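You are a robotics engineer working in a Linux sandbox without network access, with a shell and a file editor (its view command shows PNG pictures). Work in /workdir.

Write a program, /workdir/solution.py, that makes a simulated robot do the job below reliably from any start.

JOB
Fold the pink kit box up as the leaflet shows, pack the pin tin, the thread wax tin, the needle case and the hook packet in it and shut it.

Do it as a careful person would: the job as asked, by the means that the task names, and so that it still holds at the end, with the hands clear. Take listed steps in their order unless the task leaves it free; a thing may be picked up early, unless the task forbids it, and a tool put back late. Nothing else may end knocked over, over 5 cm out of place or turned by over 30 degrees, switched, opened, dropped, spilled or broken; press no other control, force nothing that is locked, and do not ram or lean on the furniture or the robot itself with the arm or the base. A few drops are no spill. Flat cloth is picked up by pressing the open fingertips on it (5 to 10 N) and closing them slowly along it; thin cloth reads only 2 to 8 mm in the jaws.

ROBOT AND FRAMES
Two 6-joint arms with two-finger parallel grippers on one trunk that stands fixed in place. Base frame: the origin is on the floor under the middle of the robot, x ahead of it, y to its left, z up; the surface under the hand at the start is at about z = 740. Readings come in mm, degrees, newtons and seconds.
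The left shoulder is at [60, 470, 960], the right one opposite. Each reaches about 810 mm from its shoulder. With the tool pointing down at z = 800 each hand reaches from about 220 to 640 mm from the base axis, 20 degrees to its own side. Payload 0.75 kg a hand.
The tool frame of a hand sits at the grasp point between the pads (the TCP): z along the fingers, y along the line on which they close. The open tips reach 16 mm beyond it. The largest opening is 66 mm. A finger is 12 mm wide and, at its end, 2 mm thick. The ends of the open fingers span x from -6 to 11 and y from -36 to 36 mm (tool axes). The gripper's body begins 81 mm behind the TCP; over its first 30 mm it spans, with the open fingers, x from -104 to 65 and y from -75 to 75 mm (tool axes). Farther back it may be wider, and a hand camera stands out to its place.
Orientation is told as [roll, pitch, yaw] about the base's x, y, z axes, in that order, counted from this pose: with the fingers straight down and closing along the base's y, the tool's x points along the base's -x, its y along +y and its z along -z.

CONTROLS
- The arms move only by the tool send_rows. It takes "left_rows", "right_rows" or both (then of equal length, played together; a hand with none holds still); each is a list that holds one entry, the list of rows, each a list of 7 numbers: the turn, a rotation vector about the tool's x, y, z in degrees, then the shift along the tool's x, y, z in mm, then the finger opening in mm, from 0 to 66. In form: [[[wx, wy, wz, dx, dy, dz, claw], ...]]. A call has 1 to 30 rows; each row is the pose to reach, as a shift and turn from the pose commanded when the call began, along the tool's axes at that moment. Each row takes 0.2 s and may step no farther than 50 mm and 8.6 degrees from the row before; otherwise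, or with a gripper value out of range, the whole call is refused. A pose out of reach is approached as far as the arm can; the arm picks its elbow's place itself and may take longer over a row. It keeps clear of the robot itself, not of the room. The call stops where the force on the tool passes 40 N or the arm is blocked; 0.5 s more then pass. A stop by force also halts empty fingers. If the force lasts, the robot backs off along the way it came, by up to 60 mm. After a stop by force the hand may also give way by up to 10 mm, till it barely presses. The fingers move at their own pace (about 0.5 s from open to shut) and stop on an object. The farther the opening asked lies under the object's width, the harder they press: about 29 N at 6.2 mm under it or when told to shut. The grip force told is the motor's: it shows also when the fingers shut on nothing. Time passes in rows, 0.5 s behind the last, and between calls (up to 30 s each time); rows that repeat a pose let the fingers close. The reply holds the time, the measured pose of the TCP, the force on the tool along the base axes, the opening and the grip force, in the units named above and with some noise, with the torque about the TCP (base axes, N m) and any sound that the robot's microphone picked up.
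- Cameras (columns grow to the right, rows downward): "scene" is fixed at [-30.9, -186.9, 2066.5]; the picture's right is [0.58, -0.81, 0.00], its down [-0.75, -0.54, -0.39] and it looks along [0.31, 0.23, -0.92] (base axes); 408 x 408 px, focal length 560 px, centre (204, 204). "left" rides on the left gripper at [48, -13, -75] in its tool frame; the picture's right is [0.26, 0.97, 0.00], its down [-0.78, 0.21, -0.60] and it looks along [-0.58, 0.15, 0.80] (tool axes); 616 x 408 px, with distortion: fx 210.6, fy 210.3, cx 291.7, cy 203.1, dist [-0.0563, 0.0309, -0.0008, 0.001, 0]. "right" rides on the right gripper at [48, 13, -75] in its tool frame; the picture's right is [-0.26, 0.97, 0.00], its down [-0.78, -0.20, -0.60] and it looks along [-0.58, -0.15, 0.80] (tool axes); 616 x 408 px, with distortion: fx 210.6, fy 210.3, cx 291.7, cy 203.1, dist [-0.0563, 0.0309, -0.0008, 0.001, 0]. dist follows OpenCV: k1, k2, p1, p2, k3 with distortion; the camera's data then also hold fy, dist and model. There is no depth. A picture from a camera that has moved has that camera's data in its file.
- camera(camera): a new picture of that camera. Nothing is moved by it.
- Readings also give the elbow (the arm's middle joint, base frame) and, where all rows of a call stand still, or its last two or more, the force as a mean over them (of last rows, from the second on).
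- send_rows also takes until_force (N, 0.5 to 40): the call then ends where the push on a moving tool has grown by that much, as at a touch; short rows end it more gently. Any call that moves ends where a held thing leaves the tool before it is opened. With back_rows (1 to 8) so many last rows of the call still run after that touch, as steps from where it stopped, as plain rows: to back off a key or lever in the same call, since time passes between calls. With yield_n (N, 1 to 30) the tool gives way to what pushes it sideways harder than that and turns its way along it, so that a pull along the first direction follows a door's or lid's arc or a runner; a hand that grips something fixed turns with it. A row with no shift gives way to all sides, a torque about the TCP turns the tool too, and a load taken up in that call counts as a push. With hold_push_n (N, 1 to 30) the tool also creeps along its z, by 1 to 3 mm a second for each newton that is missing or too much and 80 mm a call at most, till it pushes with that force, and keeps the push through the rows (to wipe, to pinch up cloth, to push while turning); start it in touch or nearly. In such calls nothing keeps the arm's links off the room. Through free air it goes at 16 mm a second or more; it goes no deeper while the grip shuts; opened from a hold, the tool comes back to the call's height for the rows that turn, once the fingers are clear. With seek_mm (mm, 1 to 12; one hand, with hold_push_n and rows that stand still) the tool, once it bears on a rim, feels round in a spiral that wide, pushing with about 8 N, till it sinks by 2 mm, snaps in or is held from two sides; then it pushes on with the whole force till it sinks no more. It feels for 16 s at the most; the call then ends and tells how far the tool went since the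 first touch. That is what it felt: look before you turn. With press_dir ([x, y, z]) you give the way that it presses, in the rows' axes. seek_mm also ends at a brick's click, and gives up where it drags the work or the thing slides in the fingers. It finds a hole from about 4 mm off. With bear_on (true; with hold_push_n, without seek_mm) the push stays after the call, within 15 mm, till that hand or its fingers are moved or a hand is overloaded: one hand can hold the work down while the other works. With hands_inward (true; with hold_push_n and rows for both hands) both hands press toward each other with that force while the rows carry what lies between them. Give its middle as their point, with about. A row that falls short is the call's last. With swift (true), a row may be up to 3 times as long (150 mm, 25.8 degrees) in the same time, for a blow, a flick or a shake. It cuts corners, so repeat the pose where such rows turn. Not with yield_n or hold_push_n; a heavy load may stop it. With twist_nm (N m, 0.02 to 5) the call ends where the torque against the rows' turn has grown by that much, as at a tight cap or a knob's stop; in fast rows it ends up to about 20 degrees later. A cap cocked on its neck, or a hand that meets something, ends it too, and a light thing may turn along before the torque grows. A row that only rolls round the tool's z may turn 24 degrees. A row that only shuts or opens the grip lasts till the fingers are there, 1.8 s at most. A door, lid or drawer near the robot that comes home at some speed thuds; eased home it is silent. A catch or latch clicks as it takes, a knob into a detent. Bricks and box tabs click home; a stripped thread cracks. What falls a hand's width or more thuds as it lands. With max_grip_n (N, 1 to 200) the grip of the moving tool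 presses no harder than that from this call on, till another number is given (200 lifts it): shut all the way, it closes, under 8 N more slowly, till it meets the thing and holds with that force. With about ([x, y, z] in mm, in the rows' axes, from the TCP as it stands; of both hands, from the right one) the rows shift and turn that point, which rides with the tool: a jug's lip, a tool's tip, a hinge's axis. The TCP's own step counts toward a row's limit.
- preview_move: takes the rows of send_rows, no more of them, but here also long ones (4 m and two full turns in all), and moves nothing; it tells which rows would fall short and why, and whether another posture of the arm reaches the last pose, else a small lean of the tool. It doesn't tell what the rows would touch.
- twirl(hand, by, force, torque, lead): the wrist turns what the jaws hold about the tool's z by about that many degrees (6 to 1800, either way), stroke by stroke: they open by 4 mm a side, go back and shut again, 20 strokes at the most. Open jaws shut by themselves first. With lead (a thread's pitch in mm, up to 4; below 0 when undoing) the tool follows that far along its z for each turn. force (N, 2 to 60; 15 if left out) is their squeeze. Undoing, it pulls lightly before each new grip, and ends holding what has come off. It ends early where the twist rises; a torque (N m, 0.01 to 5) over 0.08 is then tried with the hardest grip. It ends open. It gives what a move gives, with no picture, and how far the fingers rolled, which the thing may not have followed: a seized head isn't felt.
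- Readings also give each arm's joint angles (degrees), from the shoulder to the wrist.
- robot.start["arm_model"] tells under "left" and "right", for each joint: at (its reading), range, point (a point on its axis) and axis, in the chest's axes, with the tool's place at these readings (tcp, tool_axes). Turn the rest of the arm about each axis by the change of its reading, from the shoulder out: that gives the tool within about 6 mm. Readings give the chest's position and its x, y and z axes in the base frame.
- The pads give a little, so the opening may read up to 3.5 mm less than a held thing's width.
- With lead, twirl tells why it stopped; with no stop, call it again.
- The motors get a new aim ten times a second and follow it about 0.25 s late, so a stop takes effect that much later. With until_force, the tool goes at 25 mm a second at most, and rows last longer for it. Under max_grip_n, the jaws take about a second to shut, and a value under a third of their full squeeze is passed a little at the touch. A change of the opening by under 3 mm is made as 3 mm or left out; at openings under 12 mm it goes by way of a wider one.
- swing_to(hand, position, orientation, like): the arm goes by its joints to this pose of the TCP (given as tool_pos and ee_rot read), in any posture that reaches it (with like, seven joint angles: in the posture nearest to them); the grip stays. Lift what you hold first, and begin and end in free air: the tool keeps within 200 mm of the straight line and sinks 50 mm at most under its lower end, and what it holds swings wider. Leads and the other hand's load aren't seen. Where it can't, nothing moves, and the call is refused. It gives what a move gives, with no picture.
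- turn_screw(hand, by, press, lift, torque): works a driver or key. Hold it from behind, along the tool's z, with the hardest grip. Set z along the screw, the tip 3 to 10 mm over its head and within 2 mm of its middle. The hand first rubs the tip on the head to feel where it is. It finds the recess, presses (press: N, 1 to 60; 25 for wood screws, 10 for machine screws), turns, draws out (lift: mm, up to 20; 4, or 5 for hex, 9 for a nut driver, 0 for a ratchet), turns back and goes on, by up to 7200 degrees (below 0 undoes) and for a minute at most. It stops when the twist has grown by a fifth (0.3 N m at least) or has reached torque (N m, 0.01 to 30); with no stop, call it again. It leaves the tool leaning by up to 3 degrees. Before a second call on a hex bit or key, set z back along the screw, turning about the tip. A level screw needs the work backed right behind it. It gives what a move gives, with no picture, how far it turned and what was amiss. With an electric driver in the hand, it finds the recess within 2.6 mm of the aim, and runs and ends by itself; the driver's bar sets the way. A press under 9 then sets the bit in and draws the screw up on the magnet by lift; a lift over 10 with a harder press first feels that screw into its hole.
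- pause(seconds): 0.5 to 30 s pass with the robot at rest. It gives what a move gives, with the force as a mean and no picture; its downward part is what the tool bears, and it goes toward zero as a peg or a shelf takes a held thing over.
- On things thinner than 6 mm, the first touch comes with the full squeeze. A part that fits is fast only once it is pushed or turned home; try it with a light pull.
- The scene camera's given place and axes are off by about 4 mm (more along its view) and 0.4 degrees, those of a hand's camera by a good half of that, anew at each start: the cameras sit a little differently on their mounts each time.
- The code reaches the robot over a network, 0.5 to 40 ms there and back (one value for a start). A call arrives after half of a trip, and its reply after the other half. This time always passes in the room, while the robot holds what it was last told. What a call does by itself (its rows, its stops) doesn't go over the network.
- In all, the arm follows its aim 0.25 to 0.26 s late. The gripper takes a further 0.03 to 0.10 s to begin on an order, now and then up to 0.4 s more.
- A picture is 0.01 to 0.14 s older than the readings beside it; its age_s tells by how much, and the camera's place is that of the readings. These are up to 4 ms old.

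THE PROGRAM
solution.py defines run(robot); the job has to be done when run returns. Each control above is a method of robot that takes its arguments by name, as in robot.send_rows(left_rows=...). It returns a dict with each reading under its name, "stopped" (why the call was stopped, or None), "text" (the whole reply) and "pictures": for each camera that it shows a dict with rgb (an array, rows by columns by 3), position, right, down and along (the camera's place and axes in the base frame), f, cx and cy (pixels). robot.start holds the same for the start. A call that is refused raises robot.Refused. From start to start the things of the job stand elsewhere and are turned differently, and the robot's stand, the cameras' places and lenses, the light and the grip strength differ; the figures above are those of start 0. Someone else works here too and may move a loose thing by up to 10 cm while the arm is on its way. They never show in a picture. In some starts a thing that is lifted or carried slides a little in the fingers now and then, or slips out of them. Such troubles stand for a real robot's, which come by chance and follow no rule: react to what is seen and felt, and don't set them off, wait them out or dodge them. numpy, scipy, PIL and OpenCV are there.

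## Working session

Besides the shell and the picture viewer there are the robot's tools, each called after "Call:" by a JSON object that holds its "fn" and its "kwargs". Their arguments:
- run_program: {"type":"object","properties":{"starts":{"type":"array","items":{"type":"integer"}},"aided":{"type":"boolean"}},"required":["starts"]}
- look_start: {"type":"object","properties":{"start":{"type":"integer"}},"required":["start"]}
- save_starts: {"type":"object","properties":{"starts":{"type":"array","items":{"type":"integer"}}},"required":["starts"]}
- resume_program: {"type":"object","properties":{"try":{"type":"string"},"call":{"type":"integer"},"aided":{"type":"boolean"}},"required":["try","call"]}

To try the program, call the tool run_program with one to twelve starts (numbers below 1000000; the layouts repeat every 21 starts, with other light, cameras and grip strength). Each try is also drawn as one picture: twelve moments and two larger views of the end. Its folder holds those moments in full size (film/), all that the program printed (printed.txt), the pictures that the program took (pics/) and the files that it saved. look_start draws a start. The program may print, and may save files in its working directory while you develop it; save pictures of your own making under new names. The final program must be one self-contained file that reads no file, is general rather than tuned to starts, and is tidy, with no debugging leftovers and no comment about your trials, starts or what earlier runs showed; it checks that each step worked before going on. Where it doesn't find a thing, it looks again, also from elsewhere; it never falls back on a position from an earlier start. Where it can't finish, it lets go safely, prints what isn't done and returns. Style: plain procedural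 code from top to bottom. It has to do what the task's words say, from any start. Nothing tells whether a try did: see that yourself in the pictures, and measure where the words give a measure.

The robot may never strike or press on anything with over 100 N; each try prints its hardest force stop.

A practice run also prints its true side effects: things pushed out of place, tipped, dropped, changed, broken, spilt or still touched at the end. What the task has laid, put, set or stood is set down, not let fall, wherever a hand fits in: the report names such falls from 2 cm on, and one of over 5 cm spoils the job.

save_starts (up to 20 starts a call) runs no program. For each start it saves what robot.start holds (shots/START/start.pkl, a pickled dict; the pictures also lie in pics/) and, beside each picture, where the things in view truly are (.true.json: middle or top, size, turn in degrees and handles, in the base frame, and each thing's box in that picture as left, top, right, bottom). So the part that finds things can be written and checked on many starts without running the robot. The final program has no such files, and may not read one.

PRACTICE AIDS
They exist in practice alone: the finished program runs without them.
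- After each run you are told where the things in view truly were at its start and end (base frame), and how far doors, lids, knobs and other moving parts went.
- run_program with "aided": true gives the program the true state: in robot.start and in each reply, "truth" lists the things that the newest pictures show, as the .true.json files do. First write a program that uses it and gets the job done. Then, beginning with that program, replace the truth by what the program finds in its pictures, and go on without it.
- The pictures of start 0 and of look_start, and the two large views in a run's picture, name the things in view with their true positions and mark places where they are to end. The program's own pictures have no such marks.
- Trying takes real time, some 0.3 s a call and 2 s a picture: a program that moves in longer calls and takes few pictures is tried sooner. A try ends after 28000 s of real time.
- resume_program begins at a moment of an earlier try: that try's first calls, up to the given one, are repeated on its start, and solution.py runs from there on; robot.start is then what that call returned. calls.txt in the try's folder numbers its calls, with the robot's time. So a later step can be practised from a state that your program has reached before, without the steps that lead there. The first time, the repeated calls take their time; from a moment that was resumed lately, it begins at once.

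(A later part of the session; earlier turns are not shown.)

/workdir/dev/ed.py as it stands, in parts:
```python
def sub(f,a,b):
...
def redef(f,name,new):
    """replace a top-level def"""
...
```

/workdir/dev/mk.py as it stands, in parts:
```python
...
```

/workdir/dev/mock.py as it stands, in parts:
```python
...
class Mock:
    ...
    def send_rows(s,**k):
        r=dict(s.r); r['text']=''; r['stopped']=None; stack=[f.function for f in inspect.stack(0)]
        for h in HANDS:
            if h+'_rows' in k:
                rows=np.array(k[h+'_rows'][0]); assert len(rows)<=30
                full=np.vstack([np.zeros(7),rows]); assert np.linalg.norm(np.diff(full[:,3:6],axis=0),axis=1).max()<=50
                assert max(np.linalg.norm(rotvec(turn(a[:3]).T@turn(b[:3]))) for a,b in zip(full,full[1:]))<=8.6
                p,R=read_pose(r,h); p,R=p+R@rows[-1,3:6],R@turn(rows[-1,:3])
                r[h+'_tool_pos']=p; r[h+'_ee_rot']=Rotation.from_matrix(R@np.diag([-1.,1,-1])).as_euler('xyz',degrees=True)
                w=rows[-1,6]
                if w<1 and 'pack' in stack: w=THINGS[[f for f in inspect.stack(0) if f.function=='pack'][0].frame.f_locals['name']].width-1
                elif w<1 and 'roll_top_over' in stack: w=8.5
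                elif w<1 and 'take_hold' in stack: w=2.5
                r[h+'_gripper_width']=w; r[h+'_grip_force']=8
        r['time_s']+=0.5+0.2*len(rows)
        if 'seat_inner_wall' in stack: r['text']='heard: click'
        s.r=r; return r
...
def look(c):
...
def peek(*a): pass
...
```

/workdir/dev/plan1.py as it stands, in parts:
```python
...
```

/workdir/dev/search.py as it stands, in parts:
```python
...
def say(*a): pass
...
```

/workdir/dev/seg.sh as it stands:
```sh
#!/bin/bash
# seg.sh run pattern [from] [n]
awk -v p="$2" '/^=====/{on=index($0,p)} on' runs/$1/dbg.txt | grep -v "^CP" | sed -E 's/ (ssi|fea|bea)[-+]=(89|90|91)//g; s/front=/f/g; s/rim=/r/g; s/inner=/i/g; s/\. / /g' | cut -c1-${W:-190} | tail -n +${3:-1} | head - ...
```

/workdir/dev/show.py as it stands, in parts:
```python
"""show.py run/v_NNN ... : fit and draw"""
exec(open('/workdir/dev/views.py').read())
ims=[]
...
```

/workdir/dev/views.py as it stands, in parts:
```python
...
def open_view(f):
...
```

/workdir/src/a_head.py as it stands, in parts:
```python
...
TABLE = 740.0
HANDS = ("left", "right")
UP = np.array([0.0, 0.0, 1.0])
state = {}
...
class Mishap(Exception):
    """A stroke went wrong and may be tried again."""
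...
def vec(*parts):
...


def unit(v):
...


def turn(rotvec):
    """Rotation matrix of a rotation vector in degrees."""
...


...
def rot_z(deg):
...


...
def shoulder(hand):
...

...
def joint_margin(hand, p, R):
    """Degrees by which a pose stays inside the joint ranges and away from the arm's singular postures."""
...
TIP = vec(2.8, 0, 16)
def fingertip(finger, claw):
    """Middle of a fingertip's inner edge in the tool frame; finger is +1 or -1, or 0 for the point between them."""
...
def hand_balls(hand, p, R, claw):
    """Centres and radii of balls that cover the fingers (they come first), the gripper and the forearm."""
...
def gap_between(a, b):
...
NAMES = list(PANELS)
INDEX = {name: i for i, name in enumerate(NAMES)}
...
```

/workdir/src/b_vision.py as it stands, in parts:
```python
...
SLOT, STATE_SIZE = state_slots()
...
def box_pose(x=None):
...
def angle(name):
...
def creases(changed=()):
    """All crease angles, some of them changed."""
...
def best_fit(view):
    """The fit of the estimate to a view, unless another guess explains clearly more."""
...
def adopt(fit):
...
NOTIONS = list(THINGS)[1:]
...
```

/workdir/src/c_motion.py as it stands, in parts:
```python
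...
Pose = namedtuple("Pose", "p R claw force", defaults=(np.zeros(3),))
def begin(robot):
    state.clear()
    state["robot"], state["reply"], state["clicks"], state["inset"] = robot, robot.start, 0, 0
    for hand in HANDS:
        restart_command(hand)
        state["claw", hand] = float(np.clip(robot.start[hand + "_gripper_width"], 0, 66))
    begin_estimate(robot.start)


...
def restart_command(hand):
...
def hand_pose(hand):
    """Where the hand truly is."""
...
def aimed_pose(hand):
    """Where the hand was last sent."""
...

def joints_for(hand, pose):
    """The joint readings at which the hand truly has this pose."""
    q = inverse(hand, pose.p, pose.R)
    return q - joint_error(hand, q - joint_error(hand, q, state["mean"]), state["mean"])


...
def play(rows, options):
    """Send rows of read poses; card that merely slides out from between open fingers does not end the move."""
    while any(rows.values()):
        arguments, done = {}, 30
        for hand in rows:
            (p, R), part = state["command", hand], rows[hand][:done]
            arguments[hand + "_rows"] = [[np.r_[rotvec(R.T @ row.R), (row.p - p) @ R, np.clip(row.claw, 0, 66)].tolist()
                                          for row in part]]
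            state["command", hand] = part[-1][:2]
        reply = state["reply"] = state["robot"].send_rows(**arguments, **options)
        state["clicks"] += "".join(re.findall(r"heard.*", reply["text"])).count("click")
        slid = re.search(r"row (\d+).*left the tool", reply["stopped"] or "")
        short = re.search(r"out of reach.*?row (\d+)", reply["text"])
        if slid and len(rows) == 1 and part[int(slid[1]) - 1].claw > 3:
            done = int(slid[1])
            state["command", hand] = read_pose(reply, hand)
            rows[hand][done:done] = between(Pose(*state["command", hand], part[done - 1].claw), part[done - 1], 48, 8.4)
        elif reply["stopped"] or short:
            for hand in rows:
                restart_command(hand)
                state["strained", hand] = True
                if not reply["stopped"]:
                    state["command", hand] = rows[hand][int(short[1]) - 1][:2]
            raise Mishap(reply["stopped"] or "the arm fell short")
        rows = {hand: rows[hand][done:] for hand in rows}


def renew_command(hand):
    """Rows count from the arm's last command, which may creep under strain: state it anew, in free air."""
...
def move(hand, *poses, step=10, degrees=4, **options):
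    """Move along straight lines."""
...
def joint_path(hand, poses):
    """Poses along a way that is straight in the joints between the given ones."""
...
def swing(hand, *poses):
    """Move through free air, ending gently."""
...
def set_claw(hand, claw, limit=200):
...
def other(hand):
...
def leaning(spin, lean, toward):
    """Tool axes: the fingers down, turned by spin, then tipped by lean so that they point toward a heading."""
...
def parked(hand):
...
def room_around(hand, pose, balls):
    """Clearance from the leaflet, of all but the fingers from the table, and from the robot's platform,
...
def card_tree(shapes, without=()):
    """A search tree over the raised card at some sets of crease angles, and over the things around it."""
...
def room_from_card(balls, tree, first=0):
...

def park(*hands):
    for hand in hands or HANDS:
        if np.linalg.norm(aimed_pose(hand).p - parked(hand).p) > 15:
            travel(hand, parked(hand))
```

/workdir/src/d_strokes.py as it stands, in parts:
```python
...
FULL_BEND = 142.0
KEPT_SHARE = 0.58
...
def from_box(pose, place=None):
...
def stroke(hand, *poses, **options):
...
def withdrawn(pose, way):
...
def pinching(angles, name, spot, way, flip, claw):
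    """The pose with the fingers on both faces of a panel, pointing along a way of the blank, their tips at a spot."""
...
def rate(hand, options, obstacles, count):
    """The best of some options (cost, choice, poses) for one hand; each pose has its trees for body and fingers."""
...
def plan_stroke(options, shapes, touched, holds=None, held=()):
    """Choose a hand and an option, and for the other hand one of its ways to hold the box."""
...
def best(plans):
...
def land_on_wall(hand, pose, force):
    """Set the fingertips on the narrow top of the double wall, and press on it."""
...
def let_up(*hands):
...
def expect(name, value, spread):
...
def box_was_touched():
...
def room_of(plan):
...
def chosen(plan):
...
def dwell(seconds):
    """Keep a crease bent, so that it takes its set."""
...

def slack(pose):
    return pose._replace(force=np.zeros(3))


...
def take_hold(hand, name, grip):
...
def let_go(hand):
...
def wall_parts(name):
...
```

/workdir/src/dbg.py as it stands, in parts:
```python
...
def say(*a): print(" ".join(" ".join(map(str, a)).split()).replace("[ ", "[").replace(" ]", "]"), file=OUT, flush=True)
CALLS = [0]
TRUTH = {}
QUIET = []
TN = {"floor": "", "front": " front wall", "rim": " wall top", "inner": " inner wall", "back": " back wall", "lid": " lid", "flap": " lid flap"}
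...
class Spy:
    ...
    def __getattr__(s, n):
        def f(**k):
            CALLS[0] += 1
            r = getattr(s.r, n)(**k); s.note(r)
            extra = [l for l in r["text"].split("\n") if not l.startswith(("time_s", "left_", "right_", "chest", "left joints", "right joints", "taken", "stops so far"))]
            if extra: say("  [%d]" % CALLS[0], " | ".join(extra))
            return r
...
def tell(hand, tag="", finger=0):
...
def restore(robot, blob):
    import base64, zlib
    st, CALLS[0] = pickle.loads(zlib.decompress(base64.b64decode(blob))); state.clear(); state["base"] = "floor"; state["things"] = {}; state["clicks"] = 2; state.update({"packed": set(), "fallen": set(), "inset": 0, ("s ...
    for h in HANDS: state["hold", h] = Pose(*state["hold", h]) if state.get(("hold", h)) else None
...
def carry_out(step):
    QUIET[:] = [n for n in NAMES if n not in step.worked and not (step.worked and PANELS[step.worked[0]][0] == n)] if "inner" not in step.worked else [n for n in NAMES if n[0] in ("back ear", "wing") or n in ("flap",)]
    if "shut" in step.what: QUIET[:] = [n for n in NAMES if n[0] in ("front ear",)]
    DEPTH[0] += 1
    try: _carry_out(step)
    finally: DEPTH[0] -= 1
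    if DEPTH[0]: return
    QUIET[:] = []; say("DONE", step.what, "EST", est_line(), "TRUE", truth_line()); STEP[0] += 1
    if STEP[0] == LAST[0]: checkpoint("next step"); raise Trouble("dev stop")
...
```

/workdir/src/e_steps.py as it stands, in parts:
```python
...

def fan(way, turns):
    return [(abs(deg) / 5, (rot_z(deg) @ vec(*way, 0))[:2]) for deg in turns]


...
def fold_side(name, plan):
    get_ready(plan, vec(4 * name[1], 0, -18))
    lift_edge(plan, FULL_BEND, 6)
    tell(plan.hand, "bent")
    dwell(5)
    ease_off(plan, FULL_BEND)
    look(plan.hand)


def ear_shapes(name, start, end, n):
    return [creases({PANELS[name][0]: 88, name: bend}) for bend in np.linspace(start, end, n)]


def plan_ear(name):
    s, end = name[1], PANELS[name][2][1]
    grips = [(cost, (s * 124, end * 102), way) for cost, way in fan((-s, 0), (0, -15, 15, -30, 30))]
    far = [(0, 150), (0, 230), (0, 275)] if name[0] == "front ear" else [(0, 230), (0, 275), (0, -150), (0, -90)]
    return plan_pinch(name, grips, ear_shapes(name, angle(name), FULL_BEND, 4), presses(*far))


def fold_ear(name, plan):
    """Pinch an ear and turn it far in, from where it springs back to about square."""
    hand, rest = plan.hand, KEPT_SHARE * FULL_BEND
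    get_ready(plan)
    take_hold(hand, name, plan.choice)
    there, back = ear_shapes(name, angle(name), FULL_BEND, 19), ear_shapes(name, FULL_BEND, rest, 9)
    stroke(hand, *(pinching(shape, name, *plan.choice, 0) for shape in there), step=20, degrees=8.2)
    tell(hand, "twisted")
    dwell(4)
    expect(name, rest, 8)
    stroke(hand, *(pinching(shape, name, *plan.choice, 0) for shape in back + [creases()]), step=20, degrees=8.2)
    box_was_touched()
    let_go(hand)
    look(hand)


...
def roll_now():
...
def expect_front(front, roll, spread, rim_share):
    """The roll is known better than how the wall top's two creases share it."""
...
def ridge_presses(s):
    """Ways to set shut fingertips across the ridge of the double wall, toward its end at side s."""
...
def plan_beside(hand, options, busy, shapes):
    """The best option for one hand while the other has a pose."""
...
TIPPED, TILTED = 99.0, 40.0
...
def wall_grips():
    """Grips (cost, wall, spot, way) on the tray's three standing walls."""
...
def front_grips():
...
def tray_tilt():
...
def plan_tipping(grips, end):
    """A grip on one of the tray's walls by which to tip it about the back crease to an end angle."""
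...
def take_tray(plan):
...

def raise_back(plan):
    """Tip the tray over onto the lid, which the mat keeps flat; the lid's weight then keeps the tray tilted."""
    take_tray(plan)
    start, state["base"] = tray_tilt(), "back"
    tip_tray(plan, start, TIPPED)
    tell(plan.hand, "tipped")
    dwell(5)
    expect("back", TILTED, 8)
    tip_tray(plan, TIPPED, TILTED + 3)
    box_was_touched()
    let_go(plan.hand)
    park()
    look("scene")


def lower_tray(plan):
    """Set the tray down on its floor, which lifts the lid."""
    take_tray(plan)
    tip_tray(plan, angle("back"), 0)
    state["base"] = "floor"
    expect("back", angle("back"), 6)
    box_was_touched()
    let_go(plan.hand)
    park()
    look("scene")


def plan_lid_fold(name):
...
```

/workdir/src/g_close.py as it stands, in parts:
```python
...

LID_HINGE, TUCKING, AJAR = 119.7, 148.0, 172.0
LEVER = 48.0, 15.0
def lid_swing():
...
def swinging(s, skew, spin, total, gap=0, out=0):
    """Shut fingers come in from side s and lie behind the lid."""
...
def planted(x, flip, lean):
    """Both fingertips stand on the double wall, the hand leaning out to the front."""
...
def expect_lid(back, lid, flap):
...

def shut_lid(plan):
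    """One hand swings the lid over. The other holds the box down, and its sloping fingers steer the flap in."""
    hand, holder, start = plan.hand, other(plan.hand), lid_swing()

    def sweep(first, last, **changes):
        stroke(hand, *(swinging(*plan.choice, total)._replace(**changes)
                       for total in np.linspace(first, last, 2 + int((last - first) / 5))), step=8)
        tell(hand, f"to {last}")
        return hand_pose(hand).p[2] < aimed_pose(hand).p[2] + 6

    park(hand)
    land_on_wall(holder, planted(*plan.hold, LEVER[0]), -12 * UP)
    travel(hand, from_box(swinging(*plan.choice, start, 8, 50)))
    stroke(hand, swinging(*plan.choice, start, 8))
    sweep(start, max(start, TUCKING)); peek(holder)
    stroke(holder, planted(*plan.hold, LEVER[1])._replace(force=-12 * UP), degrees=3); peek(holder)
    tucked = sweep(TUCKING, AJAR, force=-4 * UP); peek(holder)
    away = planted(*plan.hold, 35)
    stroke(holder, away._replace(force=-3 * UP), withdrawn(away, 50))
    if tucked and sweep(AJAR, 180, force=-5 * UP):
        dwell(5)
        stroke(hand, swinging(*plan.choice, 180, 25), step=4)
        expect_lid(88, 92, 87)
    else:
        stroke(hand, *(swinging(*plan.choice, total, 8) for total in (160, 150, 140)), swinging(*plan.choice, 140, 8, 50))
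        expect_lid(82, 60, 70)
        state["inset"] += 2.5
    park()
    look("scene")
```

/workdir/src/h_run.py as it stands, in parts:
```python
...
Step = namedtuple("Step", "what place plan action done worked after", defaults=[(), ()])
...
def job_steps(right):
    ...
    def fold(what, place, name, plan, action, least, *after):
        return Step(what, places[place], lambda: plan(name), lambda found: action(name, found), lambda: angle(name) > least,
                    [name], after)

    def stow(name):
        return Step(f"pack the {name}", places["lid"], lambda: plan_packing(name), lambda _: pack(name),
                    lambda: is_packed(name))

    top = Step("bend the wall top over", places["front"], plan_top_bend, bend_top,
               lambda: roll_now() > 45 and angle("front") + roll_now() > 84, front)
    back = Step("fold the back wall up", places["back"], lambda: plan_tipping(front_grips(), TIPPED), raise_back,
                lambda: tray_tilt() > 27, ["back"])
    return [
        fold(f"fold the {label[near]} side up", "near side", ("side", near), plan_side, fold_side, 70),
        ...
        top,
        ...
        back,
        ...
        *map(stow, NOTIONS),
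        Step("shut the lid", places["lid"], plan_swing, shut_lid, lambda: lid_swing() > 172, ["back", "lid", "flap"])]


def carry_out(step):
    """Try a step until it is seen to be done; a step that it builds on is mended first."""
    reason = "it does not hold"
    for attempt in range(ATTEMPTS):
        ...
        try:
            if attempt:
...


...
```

```bash
cd /workdir && cat > dev/x_tip.py <<'E'

def tip_tray(plan, start, end):
    QUIET[:] = [n for n in NAMES if n not in ("rim", "back", "lid")]
    tell(plan.hand, "held")
    name, grip = plan.choice
    bends = np.linspace(start, end, 2 + int(abs(end - start) / 7.5))
    for k in range(1, len(bends), 2):
        stroke(plan.hand, *(pinching(creases({"back": bend}), name, *grip, 0)._replace(force=-UP * np.interp(bend, [60, 90], [0, 3])) for bend in bends[k:k+2]), step=30, degrees=8.2)
        tell(plan.hand, "%d" % bends[k:k+2][-1])
E
python3 dev/mk.py 060_start3 09 10 +dev/x_tip.py
```

```text
resume runs/060_start3 at call 299
```

Call:
{"fn": "resume_program", "kwargs": {"try": "060_start3", "call": 299, "aided": true}}

```text
start 3: the program ran to its end; ended at 633 s after 31 calls; force stops 0; side effects: none; picture: runs/061_start3/film.png
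truly, at the start (base frame, mm): pink kit box middle [457.0, -120.0, 741.0], turned -1.0 degrees; pin tin middle [508.0, 326.0, 757.0], turned -84.0 degrees; pink kit box inside top [457.0, -118.0, 743.0], turned -1.0 degrees; thread wax tin middle [516.0, 247.0, 757.0], turned -84.0 degrees; needle case middle [437.0, 279.0, 757.0], turned -80.0 degrees; hook packet middle [365.0, 271.0, 757.0], turned -89.0 degrees; pink kit box left back ear middle [338.0, -23.0, 741.0], turned to 0.0 degrees (shut 90.0, open 0.0); pink kit box left lid wing middle [350.0, 71.0, 741.0], turned to 0.0 degrees (shut 90.0, open 0.0); pink kit box left side middle [337.0, -118.0, 741.0], turned to 0.0 degrees (shut 90.0, open 0.0); pink kit box back wall middle [459.0, -24.0, 741.0], turned to -0.0 degrees (shut 90.0, open 0.0); pink kit box lid middle [460.0, 67.0, 741.0], turned to 0.0 degrees (shut 90.0, open 0.0); notions board middle [442.0, 279.0, 744.0], turned -84.0 degrees; pink kit box left front ear middle [336.0, -215.0, 741.0], turned to -0.0 degrees (shut 90.0, open 0.0); pink kit box lid flap middle [461.0, 153.0, 741.0], turned to 0.0 degrees (shut 90.0, open 0.0); pink kit box front wall middle [456.0, -215.0, 741.0], turned to -0.0 degrees (shut 90.0, open 0.0); pink kit box right back ear middle [579.0, -26.0, 741.0], turned to 0.0 degrees (shut 90.0, open 0.0)
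truly, at the end (base frame, mm): pink kit box middle [375.0, -81.0, 789.0], turned -37.0 degrees; pin tin middle [508.0, 326.0, 757.0], turned -84.0 degrees; pink kit box inside top [377.0, -79.0, 789.0], turned -37.0 degrees; thread wax tin middle [516.0, 247.0, 757.0], turned -84.0 degrees; needle case middle [437.0, 279.0, 757.0], turned -80.0 degrees; hook packet middle [365.0, 271.0, 757.0], turned -89.0 degrees; pink kit box front wall middle [353.0, -111.0, 854.0], turned to 89.7 degrees (shut 90.0, open 0.0); pink kit box inner wall middle [357.0, -105.0, 852.0], turned to 106.6 degrees (shut 90.0, open 0.0); pink kit box wall top middle [364.0, -96.0, 871.0], turned to 72.2 degrees (shut 90.0, open 0.0); notions board middle [442.0, 279.0, 744.0], turned -84.0 degrees; pink kit box left front ear middle [300.0, -68.0, 853.0], turned to 89.6 degrees (shut 90.0, open 0.0); pink kit box right side middle [462.0, -126.0, 807.0], turned to 89.0 degrees (shut 90.0, open 0.0); pink kit box left lid wing middle [391.0, 123.0, 742.0], turned to 0.7 degrees (shut 90.0, open 0.0); pink kit box left side middle [308.0, -9.0, 807.0], turned to 88.8 degrees (shut 90.0, open 0.0); pink kit box left back ear middle [361.0, 17.0, 761.0], turned to 84.8 degrees (shut 90.0, open 0.0); pink kit box right back ear middle [473.0, -68.0, 761.0], turned to 85.1 degrees (shut 90.0, open 0.0)
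truly, parts that move: pink kit box left back ear turns from 90 (shut) to 0 (open) degrees: 0 at the start, -10.1 to 139.9 on the way, 84.8 at the end; pink kit box left lid wing turns from 90 (shut) to 0 (open) degrees: 0 at the start, 0 to 0.7 on the way, 0.7 at the end; pink kit box left side turns from 90 (shut) to 0 (open) degrees: 0 at the start, 0 to 139.4 on the way, 88.8 at the end; pink kit box back wall turns from 90 (shut) to 0 (open) degrees: -0 at the start, -0.9 to 90.6 on the way, 41.4 at the end; pink kit box lid turns from 90 (shut) to 0 (open) degrees: 0 at the start, -0.1 to 15 on the way, 0.1 at the end; pink kit box left front ear turns from 90 (shut) to 0 (open) degrees: -0 at the start, -10.1 to 142.4 on the way, 89.6 at the end; pink kit box lid flap turns from 90 (shut) to 0 (open) degrees: 0 at the start, 0 to 0.1 on the way, 0 at the end; pink kit box front wall turns from 90 (shut) to 0 (open) degrees: -0 at the start, -0.1 to 90.7 on the way, 89.7 at the end
STOP dev stop
```

```bash
cd /workdir && W=130 dev/seg.sh 061_start3 "back" 2 30 | grep -v look
```

```text
PLAN 25/25 r (('side', -1), ((-112, 0), array([1., 0.]), -1))
PLAN 5/12 l ('front', ((-30, -88), array([0.5, 0.9]), 1))
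[312] held l tip[-31.2 -69.7 11.7] err[-0.8 -0.1 -4.1] F9 w8.4 g23.9 (361,-97,2,-37) r79
[313] 14 l tip[-32.5 -59.5 37.5] err[-2.4 0.6 -10.4] F18 w8.5 g23.6 (364,-91,17,-37,t10) r79 back=6 lid=3
[314] 28 l tip[-30.6 -44.2 69.6] err[-0.5 -0.4 -7.5] F17 w8.8 g24.0 (370,-85,37,-37,t22) r79 back=12 lid=10
[315] 42 l tip[-30.6 -23.6 97.] err[-0.4 -3 -4.6] F14 w9.1 g24.2 (377,-76,54,-37,t34) r79 back=19 lid=15
[316] 56 l tip[-29.6 7.2 118.3] err[0.6 -1 -1.9] F14 w9.1 g23.8 (388,-64,65,-37,t49) r78 back=38 lid=12
[317] 70 l tip[-28.2 38 123.6] err[1.9 -2.9 -0.8] F5 w9.0 g23.9 (398,-52,72,-37,t64) r78 back=56 lid=7
[318] 84 l tip[-28.5 73.2 114.2] err[1.6 -2.2 -1.7] F12 w8.9 g24.3 (408,-38,72,-37,t79) r77 back=78 lid=1
[319] 99 l tip[-28.1 108.8 101.8] err[1.9 -1 4.4] F18 w8.9 g24.2 (419,-24,75,-37,t93) r77 back=91 lid=2
[319] tipped l tip[-28.1 108.8 101.8] err[1.9 -1 4.4] F18 w8.9 g24.2 (419,-24,75,-37,t93) r77 back=91 lid=2
[320] held l tip[-27.9 108.9 101.6] err[2.2 -0.9 4.4] F15 w8.9 g24.2 (420,-24,75,-37,t93) r77 back=91 lid=3
[321] 85 l tip[-28.4 77.4 113.9] err[1.6 1.6 -1.6] F13 w8.6 g23.9 (409,-37,72,-37,t80) r77 back=80 lid=1
[322] 71 l tip[-29.2 42.8 119.6] err[0.8 1.3 -4.8] F4 w8.6 g24.5 (398,-51,67,-37,t66) r76 back=66
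[323] 57 l tip[-29.5 9.2 114.6] err[0.6 0.1 -6.4] F5 w8.6 g23.8 (386,-66,59,-37,t53) r76 back=53
[324] 43 l tip[-29.2 -19.7 99.1] err[0.8 -0.1 -3.8] F12 w8.4 g23.9 (376,-80,49,-37,t42) r74 back=42
DONE fold the back wall up EST [361.9 -91.5 -36.9] f89 r84 i96 back=41 ssi-=92 bea-=81 bea+=81 TRUE (375,-81,49,-37,t41) f90 r72 i
STOP dev stop
```

```bash
cd /workdir && cat dev/views.py && cat > /tmp/t.py <<'E'
exec(open('dev/views.py').read())
import re
for d in sorted(glob.glob('runs/060_start*')):
    L=open(d+'/dbg.txt').read(); L=L[L.index('===== click'):L.index('DONE click')]
    ns=[int(n) for n in re.findall(r'\[(\d+)\] look',L)][-2:]; out=[]
    for n in ns:
        v=open_view(f'{d}/v_{n:03d}.pkl'); v=v[0] if isinstance(v,tuple) else v
        for s in (-1,1): expect(("back ear",s),81,8)
        adopt(best_fit(v)); sd=np.sqrt(np.diag(state['cov']))
        out.append(v['camera']+' '+' '.join('%.0f±%.0f'%(angle(("back ear",s)),sd[SLOT['creases'][INDEX["back ear",s]]]) for s in (-1,1)))
    print(d,out)
E
OMP_NUM_THREADS=1 python3 /tmp/t.py
```

```text
"""offline access to the dumped looks"""
exec(open('/workdir/dev/load.py').read())
TN = {"floor": "", "front": " front wall", "rim": " wall top", "inner": " inner wall", "back": " back wall", "lid": " lid", "flap": " lid flap"}
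for s_, n_ in ((-1, " left"), (1, " right")):
    TN.update({("side", s_): n_ + " side", ("front ear", s_): n_ + " front ear", ("back ear", s_): n_ + " back ear", ("wing", s_): n_ + " lid wing"})
def open_view(f):
    pre,cam,pic,read,T,step=pickle.load(open(f,'rb')); state.clear(); state.update(pre)
    pic['rgb']=cv2.imdecode(pic['rgb'],1)
    reply=None if cam=='scene' else {cam+'_tool_pos':read[0],cam+'_ee_rot':Rotation.from_matrix(read[1]@np.diag([-1.,1,-1])).as_euler('xyz',degrees=True)}
    return make_view(cam,pic,reply),T,step
def true_creases(T): return {n:T['pink kit box'+TN[n]]['now'] for n in NAMES[1:] if 'pink kit box'+TN[n] in T}
def pmap(f,L):
    from multiprocessing import Pool
    with Pool(2) as P: return P.map(f,L)
runs/060_start0 ['left 81±8 81±8', 'left 81±8 81±8']
runs/060_start1 ['right 81±8 80±2', 'scene 81±8 81±7']
runs/060_start2 ['right 81±8 81±8', 'left 81±4 81±8']
runs/060_start3 ['right 81±8 81±2', 'scene 81±8 81±8']
runs/060_start5 ['right 81±8 81±2', 'scene 81±7 81±5']
runs/060_start6 ['right 81±8 81±8', 'left 82±4 81±8']
runs/060_start7 ['right 81±8 81±2', 'scene 81±8 81±8']
```

```bash
cd /workdir && cat > /tmp/e.py <<'E'
exec(open('dev/ed.py').read())
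# stop: restart the named hand too
sub('c','''            for hand in rows:
                restart_command(hand)
''','''            for hand in {*rows, *re.findall(r"(left|right) hand", reply["stopped"] or "")}:
                restart_command(hand)
''')
redef('c','travel','''def free_way(hand, pose):
    """The most direct way to a pose on which a hand has room, if there is one."""
    start, tree = aimed_pose(hand)._replace(force=np.zeros(3)), card_tree([creases()])
    rest = hand_balls(other(hand), *hand_pose(other(hand))[:3])

    def room(at):
        balls = hand_balls(hand, *at[:3])
        low = (balls[0][:, 2] - balls[1]).min() - TABLE
        return min(room_around(hand, at, balls), gap_between(balls, rest) - 8, room_from_card(balls, tree), low,
                   4 * joint_margin(hand, at.p, at.R) + 25)

    def via(at, rise, out):
        return at._replace(p=at.p + UP * rise + unit((shoulder(hand) - at.p) * [1, 1, 0]) * out)

    ways = [[pose]] + [[via(start, *shift), via(pose, *shift), pose] for shift in (
        (40, 0), (80, 0), (50, 60), (120, 30), (110, 110), (200, 60))]
    ways += [[via(start, *shift), parked(hand), via(pose, *shift), pose] for shift in ((60, 20), (150, 40))]
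    enough, widest = min(18, room(start) - 1, room(pose) - 1), (-np.inf, None)
    for way in ways:
        widest = max(widest, (min(map(room, joint_path(hand, [start, *way]))), way), key=lambda entry: entry[0])
        if widest[0] >= enough:
            break
    return widest[1] if widest[0] >= min(enough, 0) else None


def travel(hand, pose):
    """Bring a hand through free air to a pose."""
    if state["strained", hand]:
        renew_command(hand)
    way = free_way(hand, pose)
    if way is None:
        raise Mishap(f"the {hand} hand finds no free way")
    swing(hand, *way)''')
redef('c','park','''def park(*hands):
    away = [hand for hand in hands or HANDS if np.linalg.norm(aimed_pose(hand).p - parked(hand).p) > 15]
    if len(away) == 2 and free_way(away[0], parked(away[0])) is None:
        away.reverse()
    for hand in away:
        travel(hand, parked(hand))''')
sub('c','state["clicks"], state["inset"] = robot, robot.start, 0, 0','state["clicks"], state["inset"], state["pressed"] = robot, robot.start, 0, 0, set()')
sub('dbg','state.update({"packed": set(),','state.update({"pressed": set(), "packed": set(),')
sub('d_','''def slack(pose):''','''def inspect(y, *names):
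    """Look closely at some creases, from above a spot on the box's middle line, if a hand gets there."""
    tree, plans = card_tree([creases()]), []
    for name in names:
        expect(name, angle(name), 8)
    for hand in HANDS:
        poses = [(abs(spin % 180 - 90) / 10 + abs(lean) / 5, Pose(vec(0, y, 115), leaning(spin, lean, 90), 66))
                 for spin, lean in product((60, 90, 120, 240, 270, 300), (0, -15, 15))]
        plans += rate(hand, [(cost, pose, [pose]) for cost, pose in poses], [(tree, tree)], 1)
    plan = best(plans)
    if room_of(plan) > 5:
        park(other(plan.hand))
        travel(plan.hand, from_box(plan.choice))
        look(plan.hand)


def slack(pose):''')
redef('e','seat_inner_wall','''def rock_inward(hand, finger, force):
    """Tip a pinch on the double wall about its inner fingertip, which draws the inner wall down."""
    upright, B = hand_pose(hand)._replace(claw=0, force=-force * UP), box_pose()[1]
    pivot = upright.p + upright.R @ fingertip(finger, 9)
    for lean in (-6, -12, -18, -24):
        R, width = B @ turn([lean, 0, 0]) @ B.T @ upright.R, (rot_z(lean) @ vec(9, 28, 0))[0]
        move(hand, upright._replace(p=pivot + UP * lean / 8 - R @ fingertip(finger, width), R=R), degrees=2)
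        tell(hand, f"lean {lean}", finger)
    return upright


def seat_inner_wall(hand, s, finger):
    """While the other hand presses on the wall top, rock the pinch until the tabs click home."""
    presser, B = other(hand), box_pose()[1]
    plan = chosen(plan_beside(presser, ridge_presses(-s), hand_pose(hand), [creases()]))
    land_on_wall(presser, plan.choice, vec(0, -2, -16))
    for press in (21, 23, 25):
        upright = rock_inward(hand, finger, 6)
        move(presser, hand_pose(presser)._replace(claw=0, force=B @ vec(0, -3, -(10 if state["clicks"] else press))))
        tell(presser, "pressed")
        set_claw(hand, state["reply"][hand + "_gripper_width"] - 1.5)
        move(hand, upright._replace(claw=7.5), degrees=2)
        tell(hand, "upright", finger)
        if state["clicks"]:
            break
        set_claw(hand, 0)
    move(hand, slack(aimed_pose(hand)))
    let_go(hand)
    state["hold", presser] = plan.choice
    let_up()''')
sub('e','''    look(plan.hand)
    park()
    look("scene")


# ---------------------------------------------------------------- the back''','''    look(plan.hand)
    inspect(72, ("back ear", -1), ("back ear", 1))


def plan_firming():
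    options = []
    for x, (cost, way), flip in product((0, -20, 20), fan((0, 1), (0, -15, 15, -30, 30)), (-1, 1)):
        pose = pinching(creases(), "front", (x, -99), way, flip, 20)
        R = turn([-24, 0, 0]) @ pose.R
        options.append((cost + abs(x) / 5, ((x, -99), way, flip), [pose, pose._replace(p=pose.p + (pose.R - R) @ TIP, R=R)]))
    return plan_stroke(options, [creases()] * 2, wall_parts("front"))


def firm_front(plan):
    """Handling lifts the inner wall a little in its slots: draw it right down again."""
    park(other(plan.hand))
    take_hold(plan.hand, "front", plan.choice)
    tell(plan.hand, "held")
    rock_inward(plan.hand, plan.choice[2], 12)
    move(plan.hand, hand_pose(plan.hand)._replace(claw=0))
    set_claw(plan.hand, 36)
    move(plan.hand, withdrawn(aimed_pose(plan.hand), 60), step=15)
    state["pressed"].add("front")
    expect_front(90, 180, 3, 0.47)
    look(plan.hand)


# ---------------------------------------------------------------- the back''')
redef('g','shut_lid','''def shut_lid(plan):
    """One hand swings the lid over. The other holds the box down, and its sloping fingers steer the flap in."""
    hand, holder, start = plan.hand, other(plan.hand), min(lid_swing(), AJAR)

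    def sweep(first, last, push=None):
        """Tells by how much the lid stays above the end of the sweep."""
        poses = [swinging(*plan.choice, total) for total in np.linspace(first, last, 2 + int((last - first) / 5))]
        stroke(hand, *(pose._replace(force=-push * UP) if push else pose for pose in poses), step=8)
        tell(hand, f"to {last}")
        return hand_pose(hand).p[2] - aimed_pose(hand).p[2]

    park()
    if start < TUCKED:
        land_on_wall(holder, planted(*plan.hold, LEVER[0]), -12 * UP)
    travel(hand, from_box(swinging(*plan.choice, start, 8, 50)))
    stroke(hand, swinging(*plan.choice, start, 8))
    if start < TUCKED:
        sweep(start, max(start, TUCKING)); peek(holder)
        stroke(holder, planted(*plan.hold, LEVER[1])._replace(force=-12 * UP), degrees=3); peek(holder)
        sweep(TUCKING, AJAR - 2, 4); peek(holder)
        away = planted(*plan.hold, 35)
        stroke(holder, away._replace(force=-3 * UP), withdrawn(away, 50))
    if sweep(AJAR - 2, AJAR, 4) < 7 and (sweep(AJAR, 180, 5) < 0 or sweep(180, 180, 10) < 2):
        dwell(5)
        stroke(hand, swinging(*plan.choice, 180, 25), step=4)
        state["pressed"].add("lid")
        expect_lid(88, 92, 87)
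    else:
        stroke(hand, *(swinging(*plan.choice, total, 8) for total in (160, 150, 140)), swinging(*plan.choice, 140, 8, 50))
        state["inset"] += 2.5
        expect_lid(82, 60, 70)
    park()
    look("scene")''')
sub('g','LID_HINGE, TUCKING, AJAR = 119.7, 148.0, 172.0','LID_HINGE, TUCKING, TUCKED, AJAR = 119.7, 148.0, 168.0, 172.0')
s=open('src/h_run.py').read()
a=s.index('    top = Step("bend'); b=s.index('\n\ndef carry_out')
s=s[:a]+'''    ears = [fold(f"fold the {label[s]} {ear} in", "ears", (ear, s), plan_ear, fold_ear, 74)
            for ear, s in (("front ear", -near), ("front ear", near), ("back ear", near), ("back ear", -near))]
    top = Step("bend the wall top over", places["front"], plan_top_bend, bend_top,
               lambda: roll_now() > 45 and angle("front") + roll_now() > 84, front)
    lock = Step("click the inner wall down", places["lock"], plan_lock, lock_front,
                lambda: state["clicks"] and roll_now() > 160, front + [("side", -1), ("side", 1)], [top])
    back = Step("fold the back wall up", places["back"], lambda: plan_tipping(front_grips(), TIPPED), raise_back,
                lambda: tray_tilt() > 27, ["back", "lid"], ears[2:])
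    return [
        fold(f"fold the {label[near]} side up", "near side", ("side", near), plan_side, fold_side, 70),
        fold(f"fold the {label[-near]} side up", "far side", ("side", -near), plan_side, fold_side, 70),
        *ears,
        Step("raise the front wall", places["front"], plan_front_lift, lift_front, lambda: angle("front") > 25, front),
        top,
        lock,
        back,
        fold("fold the lid's flap in", "back", "flap", plan_lid_fold, fold_on_lid, 62, back),
        *(fold(f"fold the lid's {label[s]} wing in", "wings", ("wing", s), plan_lid_fold, fold_on_lid, 88, back) for s in (-1, 1)),
        Step("set the tray down", None, lambda: plan_tipping(wall_grips(), 0), lower_tray, lambda: state["base"] == "floor", ["back"]),
        Step("press the inner wall home", places["lid"], plan_firming, firm_front, lambda: "front" in state["pressed"]),
        *map(stow, NOTIONS),
        Step("shut the lid", places["lid"], plan_swing, shut_lid, lambda: "lid" in state["pressed"] and lid_swing() > AJAR,
             ["back", "lid", "flap"])]
'''+s[b:]
open('src/h_run.py','w').write(s)
sub('dbg','if "shut" in step.what:','if "home" in step.what: QUIET[:] = [n for n in NAMES if n not in ("rim", "inner", "front")]\n    if "click" in step.what: QUIET[:] = [n for n in NAMES if n[0] == "wing" or n in ("flap",)]\n    if "shut" in step.what:')
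E
python3 /tmp/e.py; python3 dev/mk.py 060_start1 08 10;
```

```text
resume runs/060_start1 at call 200
```

Call:
{"fn": "resume_program", "kwargs": {"try": "060_start1", "call": 200, "aided": true}}

```text
start 1: the program ran to its end; ended at 566 s after 76 calls; force stops 1, the hardest at 40 N; side effects: kitbox front is still touched; picture: runs/062_start1/film.png
truly, at the start (base frame, mm): pink kit box middle [359.0, -128.0, 741.0], turned 3.0 degrees; pin tin middle [521.0, 308.0, 757.0], turned -95.0 degrees; pink kit box inside top [359.0, -126.0, 743.0], turned 3.0 degrees; thread wax tin middle [514.0, 228.0, 757.0], turned -95.0 degrees; needle case middle [443.0, 274.0, 757.0], turned -91.0 degrees; hook packet middle [370.0, 281.0, 757.0], turned -100.0 degrees; pink kit box back wall middle [354.0, -32.0, 741.0], turned to -0.0 degrees (shut 90.0, open 0.0); pink kit box lid middle [349.0, 58.0, 741.0], turned to 0.0 degrees (shut 90.0, open 0.0); pink kit box left back ear middle [234.0, -39.0, 741.0], turned to 0.0 degrees (shut 90.0, open 0.0); pink kit box right back ear middle [474.0, -26.0, 741.0], turned to 0.0 degrees (shut 90.0, open 0.0); pink kit box left lid wing middle [239.0, 55.0, 741.0], turned to 0.0 degrees (shut 90.0, open 0.0); pink kit box left side middle [239.0, -134.0, 741.0], turned to 0.0 degrees (shut 90.0, open 0.0); pink kit box right lid wing middle [459.0, 67.0, 741.0], turned to 0.0 degrees (shut 90.0, open 0.0); pink kit box right side middle [480.0, -121.0, 741.0], turned to 0.0 degrees (shut 90.0, open 0.0); pink kit box lid flap middle [344.0, 144.0, 741.0], turned to 0.0 degrees (shut 90.0, open 0.0); pink kit box front wall middle [364.0, -223.0, 741.0], turned to -0.0 degrees (shut 90.0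, open 0.0)
truly, at the end (base frame, mm): pink kit box middle [269.0, 5.0, 778.0], turned -80.0 degrees; pin tin middle [521.0, 308.0, 757.0], turned -95.0 degrees; pink kit box inside top [271.0, 5.0, 778.0], turned -80.0 degrees; thread wax tin middle [514.0, 228.0, 757.0], turned -95.0 degrees; needle case middle [443.0, 274.0, 757.0], turned -91.0 degrees; hook packet middle [370.0, 281.0, 757.0], turned -100.0 degrees; notions board middle [448.0, 274.0, 744.0], turned -95.0 degrees; pink kit box left side middle [259.0, 103.0, 800.0], turned to 86.3 degrees (shut 90.0, open 0.0); pink kit box right side middle [294.0, -90.0, 800.0], turned to 86.3 degrees (shut 90.0, open 0.0); pink kit box right front ear middle [224.0, -73.0, 825.0], turned to 84.8 degrees (shut 90.0, open 0.0); pink kit box left front ear middle [199.0, 62.0, 825.0], turned to 84.8 degrees (shut 90.0, open 0.0); pink kit box left back ear middle [334.0, 90.0, 777.0], turned to 76.2 degrees (shut 90.0, open 0.0); pink kit box left lid wing middle [428.0, 146.0, 754.0], turned to 0.4 degrees (shut 90.0, open 0.0); pink kit box inner wall middle [214.0, -5.0, 849.0], turned to 75.4 degrees (shut 90.0, open 0.0); pink kit box wall top middle [190.0, -9.0, 851.0], turned to 41.0 degrees (shut 90.0, open 0.0); pink kit box right back ear middle [357.0, -52.0, 777.0], turned to 79.8 degrees (shut 90.0, open 0.0)
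truly, parts that move: pink kit box back wall turns from 90 (shut) to 0 (open) degrees: -0 at the start, -1.1 to 18.8 on the way, 18.8 at the end; pink kit box lid turns from 90 (shut) to 0 (open) degrees: 0 at the start, 0 to 67.7 on the way, 67.4 at the end; pink kit box left back ear turns from 90 (shut) to 0 (open) degrees: 0 at the start, -19 to 141.9 on the way, 76.2 at the end; pink kit box right back ear turns from 90 (shut) to 0 (open) degrees: 0 at the start, -3.6 to 141.4 on the way, 79.8 at the end; pink kit box left lid wing turns from 90 (shut) to 0 (open) degrees: 0 at the start, 0 to 0.4 on the way, 0.4 at the end; pink kit box left side turns from 90 (shut) to 0 (open) degrees: 0 at the start, 0 to 143 on the way, 86.3 at the end; pink kit box right lid wing turns from 90 (shut) to 0 (open) degrees: 0 at the start, 0 to 0.1 on the way, 0.1 at the end; pink kit box right side turns from 90 (shut) to 0 (open) degrees: 0 at the start, 0 to 136.3 on the way, 86.3 at the end
STOP dev stop
```

```bash
cd /workdir && grep -v "^CP" runs/062_start1/dbg.txt | awk '{n=split($0,a,"TRUE"); t=a[n]; e=""; if(n>1){match(a[1],/bea-=[0-9]+/); e=substr(a[1],RSTART,RLENGTH)}; b=""; if(match(t,/bea-=[0-9]+/)) b=substr(t,RSTART,RLENGTH); s=""; if(match(t,/ssi-=[0-9]+/)) s=substr(t,RSTART,RLENGTH); print substr($0,1,26), e, "T", b, s}' | awk '{k=$(NF-1) $NF; if(k!=p || /look|=====|MISH/) print; p=k}' | head -50
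```

```text
===== click the inner wall  T  
PLAN 21/17 r (1, 1) hold (  T  
[204] look left 0.95/270 E bea-=82 T bea-=82 ssi-=81
[208] look left 0.96/118 E bea-=82 T bea-=82 ssi-=90
[210] look right 0.90/277  bea-=82 T bea-=82 ssi-=90
[213] key 2 r tip[53.1 -88  T bea-=82 ssi-=91
PLAN 6/18 l [-55 -70] l38  T  
[236] look left 0.97/430 E bea-=82 T bea-=73 ssi-=91
[238] look left 0.96/457 E bea-=82 T bea-=73 ssi-=91
[243] heard: click, click  T  
[243] lean -18 r tip[54.3   T bea-=73 ssi-=91
[252] look right 0.95/275  bea-=82 T bea-=73 ssi-=91
[257] look right 1.00/350  bea-=75 T bea-=73 ssi-=91
===== fold the back wall u  T  
search (9.245287250667324,  T  
PLAN 25/25 r (('side', -1)  T  
[259] look right 0.95/369   T  
[265] look right 0.99/376   T  
PLAN -0/7 l ('front', ((0,  T  
[268] look left 1.00/393 E  T  
[271] stopped in row 15 (l  T  
MISHAP stopped in row 15 (  T  
===== fold the back wall u  T  
find_box scene True back [  T  
DONE fold the back wall up bea-=75 T bea-=76 ssi-=86
STOP dev stop  T  
```

```bash
cd /workdir && grep -E "^\[(211|21[69]|223|227|228|229)\]" runs/062_start1/dbg.txt | sed -E 's/err.*\(/(/' | cut -c1-150; sed -n '/^230/,/^236/p' runs/062_start1/calls.txt | cut -c1-150 | head; python3 - <<'E'
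import cv2,glob,numpy as np
fs=sorted(glob.glob('/workdir/runs/062_start1/o_2[0-3]*.png'));print([f[-14:] for f in fs])
a=cv2.imread('/workdir/runs/062_start1/o_204_left.png');b=cv2.imread('/workdir/runs/062_start1/o_215_right.png')
cv2.imwrite('/workdir/view/a.png',np.hstack([a,b]))
E
```

```text
[216] key 4 r tip[54. -55.6 58.5] (379,-129,1,-21) front=84 rim=6 inner=86 ssi-=91 fea-=89 bea-=82 ssi+=89 fea+=89 bea+=81
[219] key 6 r tip[51.7 -46.8 39.7] (379,-129,1,-21) front=87 rim=9 inner=123 ssi-=91 fea-=90 bea-=82 ssi+=92 fea+=90 bea+=81
[223] key 9 r tip[52.2 -54.6 31.4] (376,-133,1,-23) front=89 rim=9 inner=135 ssi-=91 fea-=90 bea-=82 ssi+=91 bea+=81
[228] shut r tip[54.3 -62.4 28.8] (377,-132,3,-22,t1) front=91 rim=19 inner=137 ssi-=91 fea-=90 bea-=82 ssi+=90 bea+=81
[229] upright r tip[53.1 -71. 20.8] (377,-132,1,-22) front=91 rim=56 inner=123 ssi-=91 fea-=90 bea-=82 ssi+=91 bea+=81
230 481.4 s send_rows
231 482.9 s send_rows
232 483.6 s swing_to
233 487.8 s send_rows
234 489.1 s send_rows
235 494.3 s send_rows
236 494.3 s camera
['o_204_left.png', 'o_208_left.png', '_210_right.png', '_215_right.png', '_218_right.png', '_222_right.png', '_226_right.png', 'o_236_left.png', 'o_238_left.png']
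```

View /workdir/view/a.png

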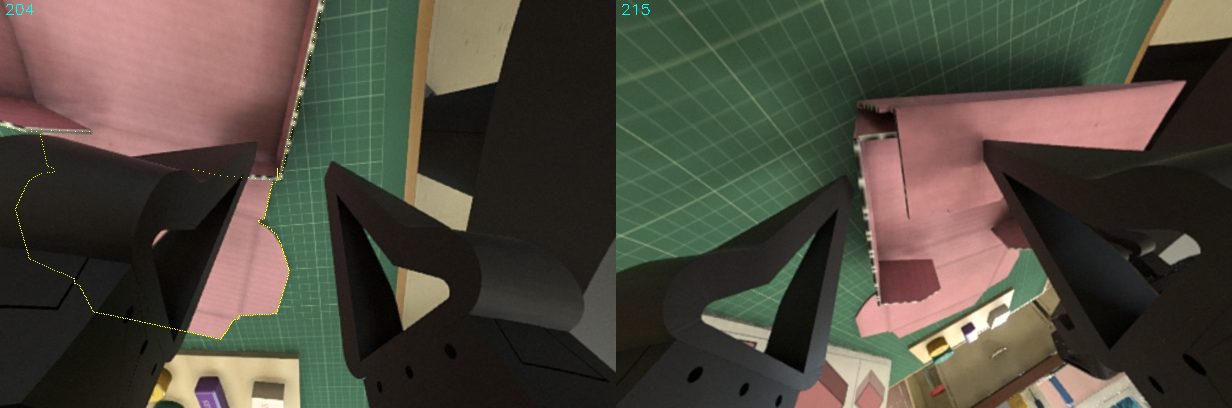

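```bash
cd /workdir && cat > /tmp/e.py <<'E'
exec(open('dev/ed.py').read())
sub('e','''def fan(way, turns):''','''EAR_BENDS = {"front ear": FULL_BEND, "back ear": 153.0}


def fan(way, turns):''')
sub('e','ear_shapes(name, angle(name), FULL_BEND, 4), presses','ear_shapes(name, angle(name), EAR_BENDS[name[0]], 4), presses')
sub('e','(s * 124, end * 102), way)','(s * 124, end * 104), way)')
sub('e','''    hand, rest = plan.hand, KEPT_SHARE * FULL_BEND
''','''    hand, bend, rest = plan.hand, EAR_BENDS[name[0]], KEPT_SHARE * EAR_BENDS[name[0]]
''')
sub('e','ear_shapes(name, angle(name), FULL_BEND, 19), ear_shapes(name, FULL_BEND, rest, 9)','ear_shapes(name, angle(name), bend, 20), ear_shapes(name, bend, rest, 9)')
redef('e','tip_tray','''def tip_tray(plan, start, end):
    """Tells by how much the hand ends above its aim."""
    name, grip = plan.choice
    stroke(plan.hand, *(pinching(creases({"back": bend}), name, *grip, 0)._replace(force=-UP * np.interp(bend, [60, 90], [0, 3]))
                        for bend in np.linspace(start, end, 2 + int(abs(end - start) / 7.5))), step=30, degrees=8.2)
    tell(plan.hand, f"tilt {end}")
    return height_over_aim(plan.hand)''')
redef('e','raise_back','''def raise_back(plan):
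    """Tip the tray over onto the lid, which the mat keeps flat; the lid's weight then keeps the tray tilted."""
    take_tray(plan)
    tilt, state["base"] = tray_tilt(), "back"
    for end in (50, 62, 74, 86):
        if tip_tray(plan, tilt, end) > 6:
            set_tray_down(plan, end)
            for name in BACK_EARS:
                expect(name, 70, 3)
            raise Mishap("the back wall jams on an ear")
        tilt = end
    tip_tray(plan, tilt, TIPPED)
    dwell(5)
    expect("back", TILTED, 8)
    tip_tray(plan, TIPPED, TILTED + 3)
    box_was_touched()
    let_go(plan.hand)
    park()
    look("scene")


def set_tray_down(plan, tilt):
    tip_tray(plan, tilt, 0)
    state["base"] = "floor"
    expect("back", angle("back"), 6)
    box_was_touched()
    let_go(plan.hand)''')
redef('e','lower_tray','''def lower_tray(plan):
    """Set the tray down on its floor, which lifts the lid."""
    take_tray(plan)
    set_tray_down(plan, angle("back"))
    park()
    look("scene")''')
sub('e','inspect(72, ("back ear", -1), ("back ear", 1))','inspect(72, *BACK_EARS)')
sub('e','EAR_BENDS = {','BACK_EARS = [("back ear", -1), ("back ear", 1)]\nEAR_BENDS = {')
sub('c','''def joints_for(hand, pose):''','''def height_over_aim(hand):
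    return hand_pose(hand).p[2] - aimed_pose(hand).p[2]


def joints_for(hand, pose):''')
sub('g','return hand_pose(hand).p[2] - aimed_pose(hand).p[2]','return height_over_aim(hand)')
sub('h','plan_ear, fold_ear, 74)','plan_ear, fold_ear, 0.52 * EAR_BENDS[ear])')
sub('h','lambda: tray_tilt() > 27, ["back", "lid"]','lambda: tray_tilt() > 27 and angle("lid") < 20, ["back", "lid"]')
sub('dbg','''            if extra: say(''','''            if CALLS[0] in TRACE: state["reply"] = r; [tell(h, "trace " + n) for h in HANDS[:1]]
            if extra: say(''')
sub('dbg','CALLS = [0]\n','CALLS = [0]\nTRACE = []\n')
open('dev/x_trace.py','w').write('\nTRACE[:] = range(229, 236)\n')
E
python3 /tmp/e.py; python3 dev/mk.py 060_start1 08 10 +dev/x_trace.py; cat > /tmp/g1.py <<'E'
exec(open('dev/search.py').read())
from multiprocessing import Pool
L=[(r,k,job_steps(r)[k].place) for r in (False,True) for k in (2,3,4,5,14)]
with Pool(2) as P: print(P.map(ev,L,1))
E
OMP_NUM_THREADS=1 python3 /tmp/g1.py
```

```text
resume runs/060_start1 at call 200
[(25, 0.0, 'r'), (24, 0.0, 'r'), (18, 0.0, 'r'), (23, 0.0, 'r'), (24, 0.0, 'l'), (14, 0.0, 'l'), (15, 0.0, 'l'), (19, 0.0, 'r'), (12, 0.0, 'r'), (24, 0.0, 'l')]
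```

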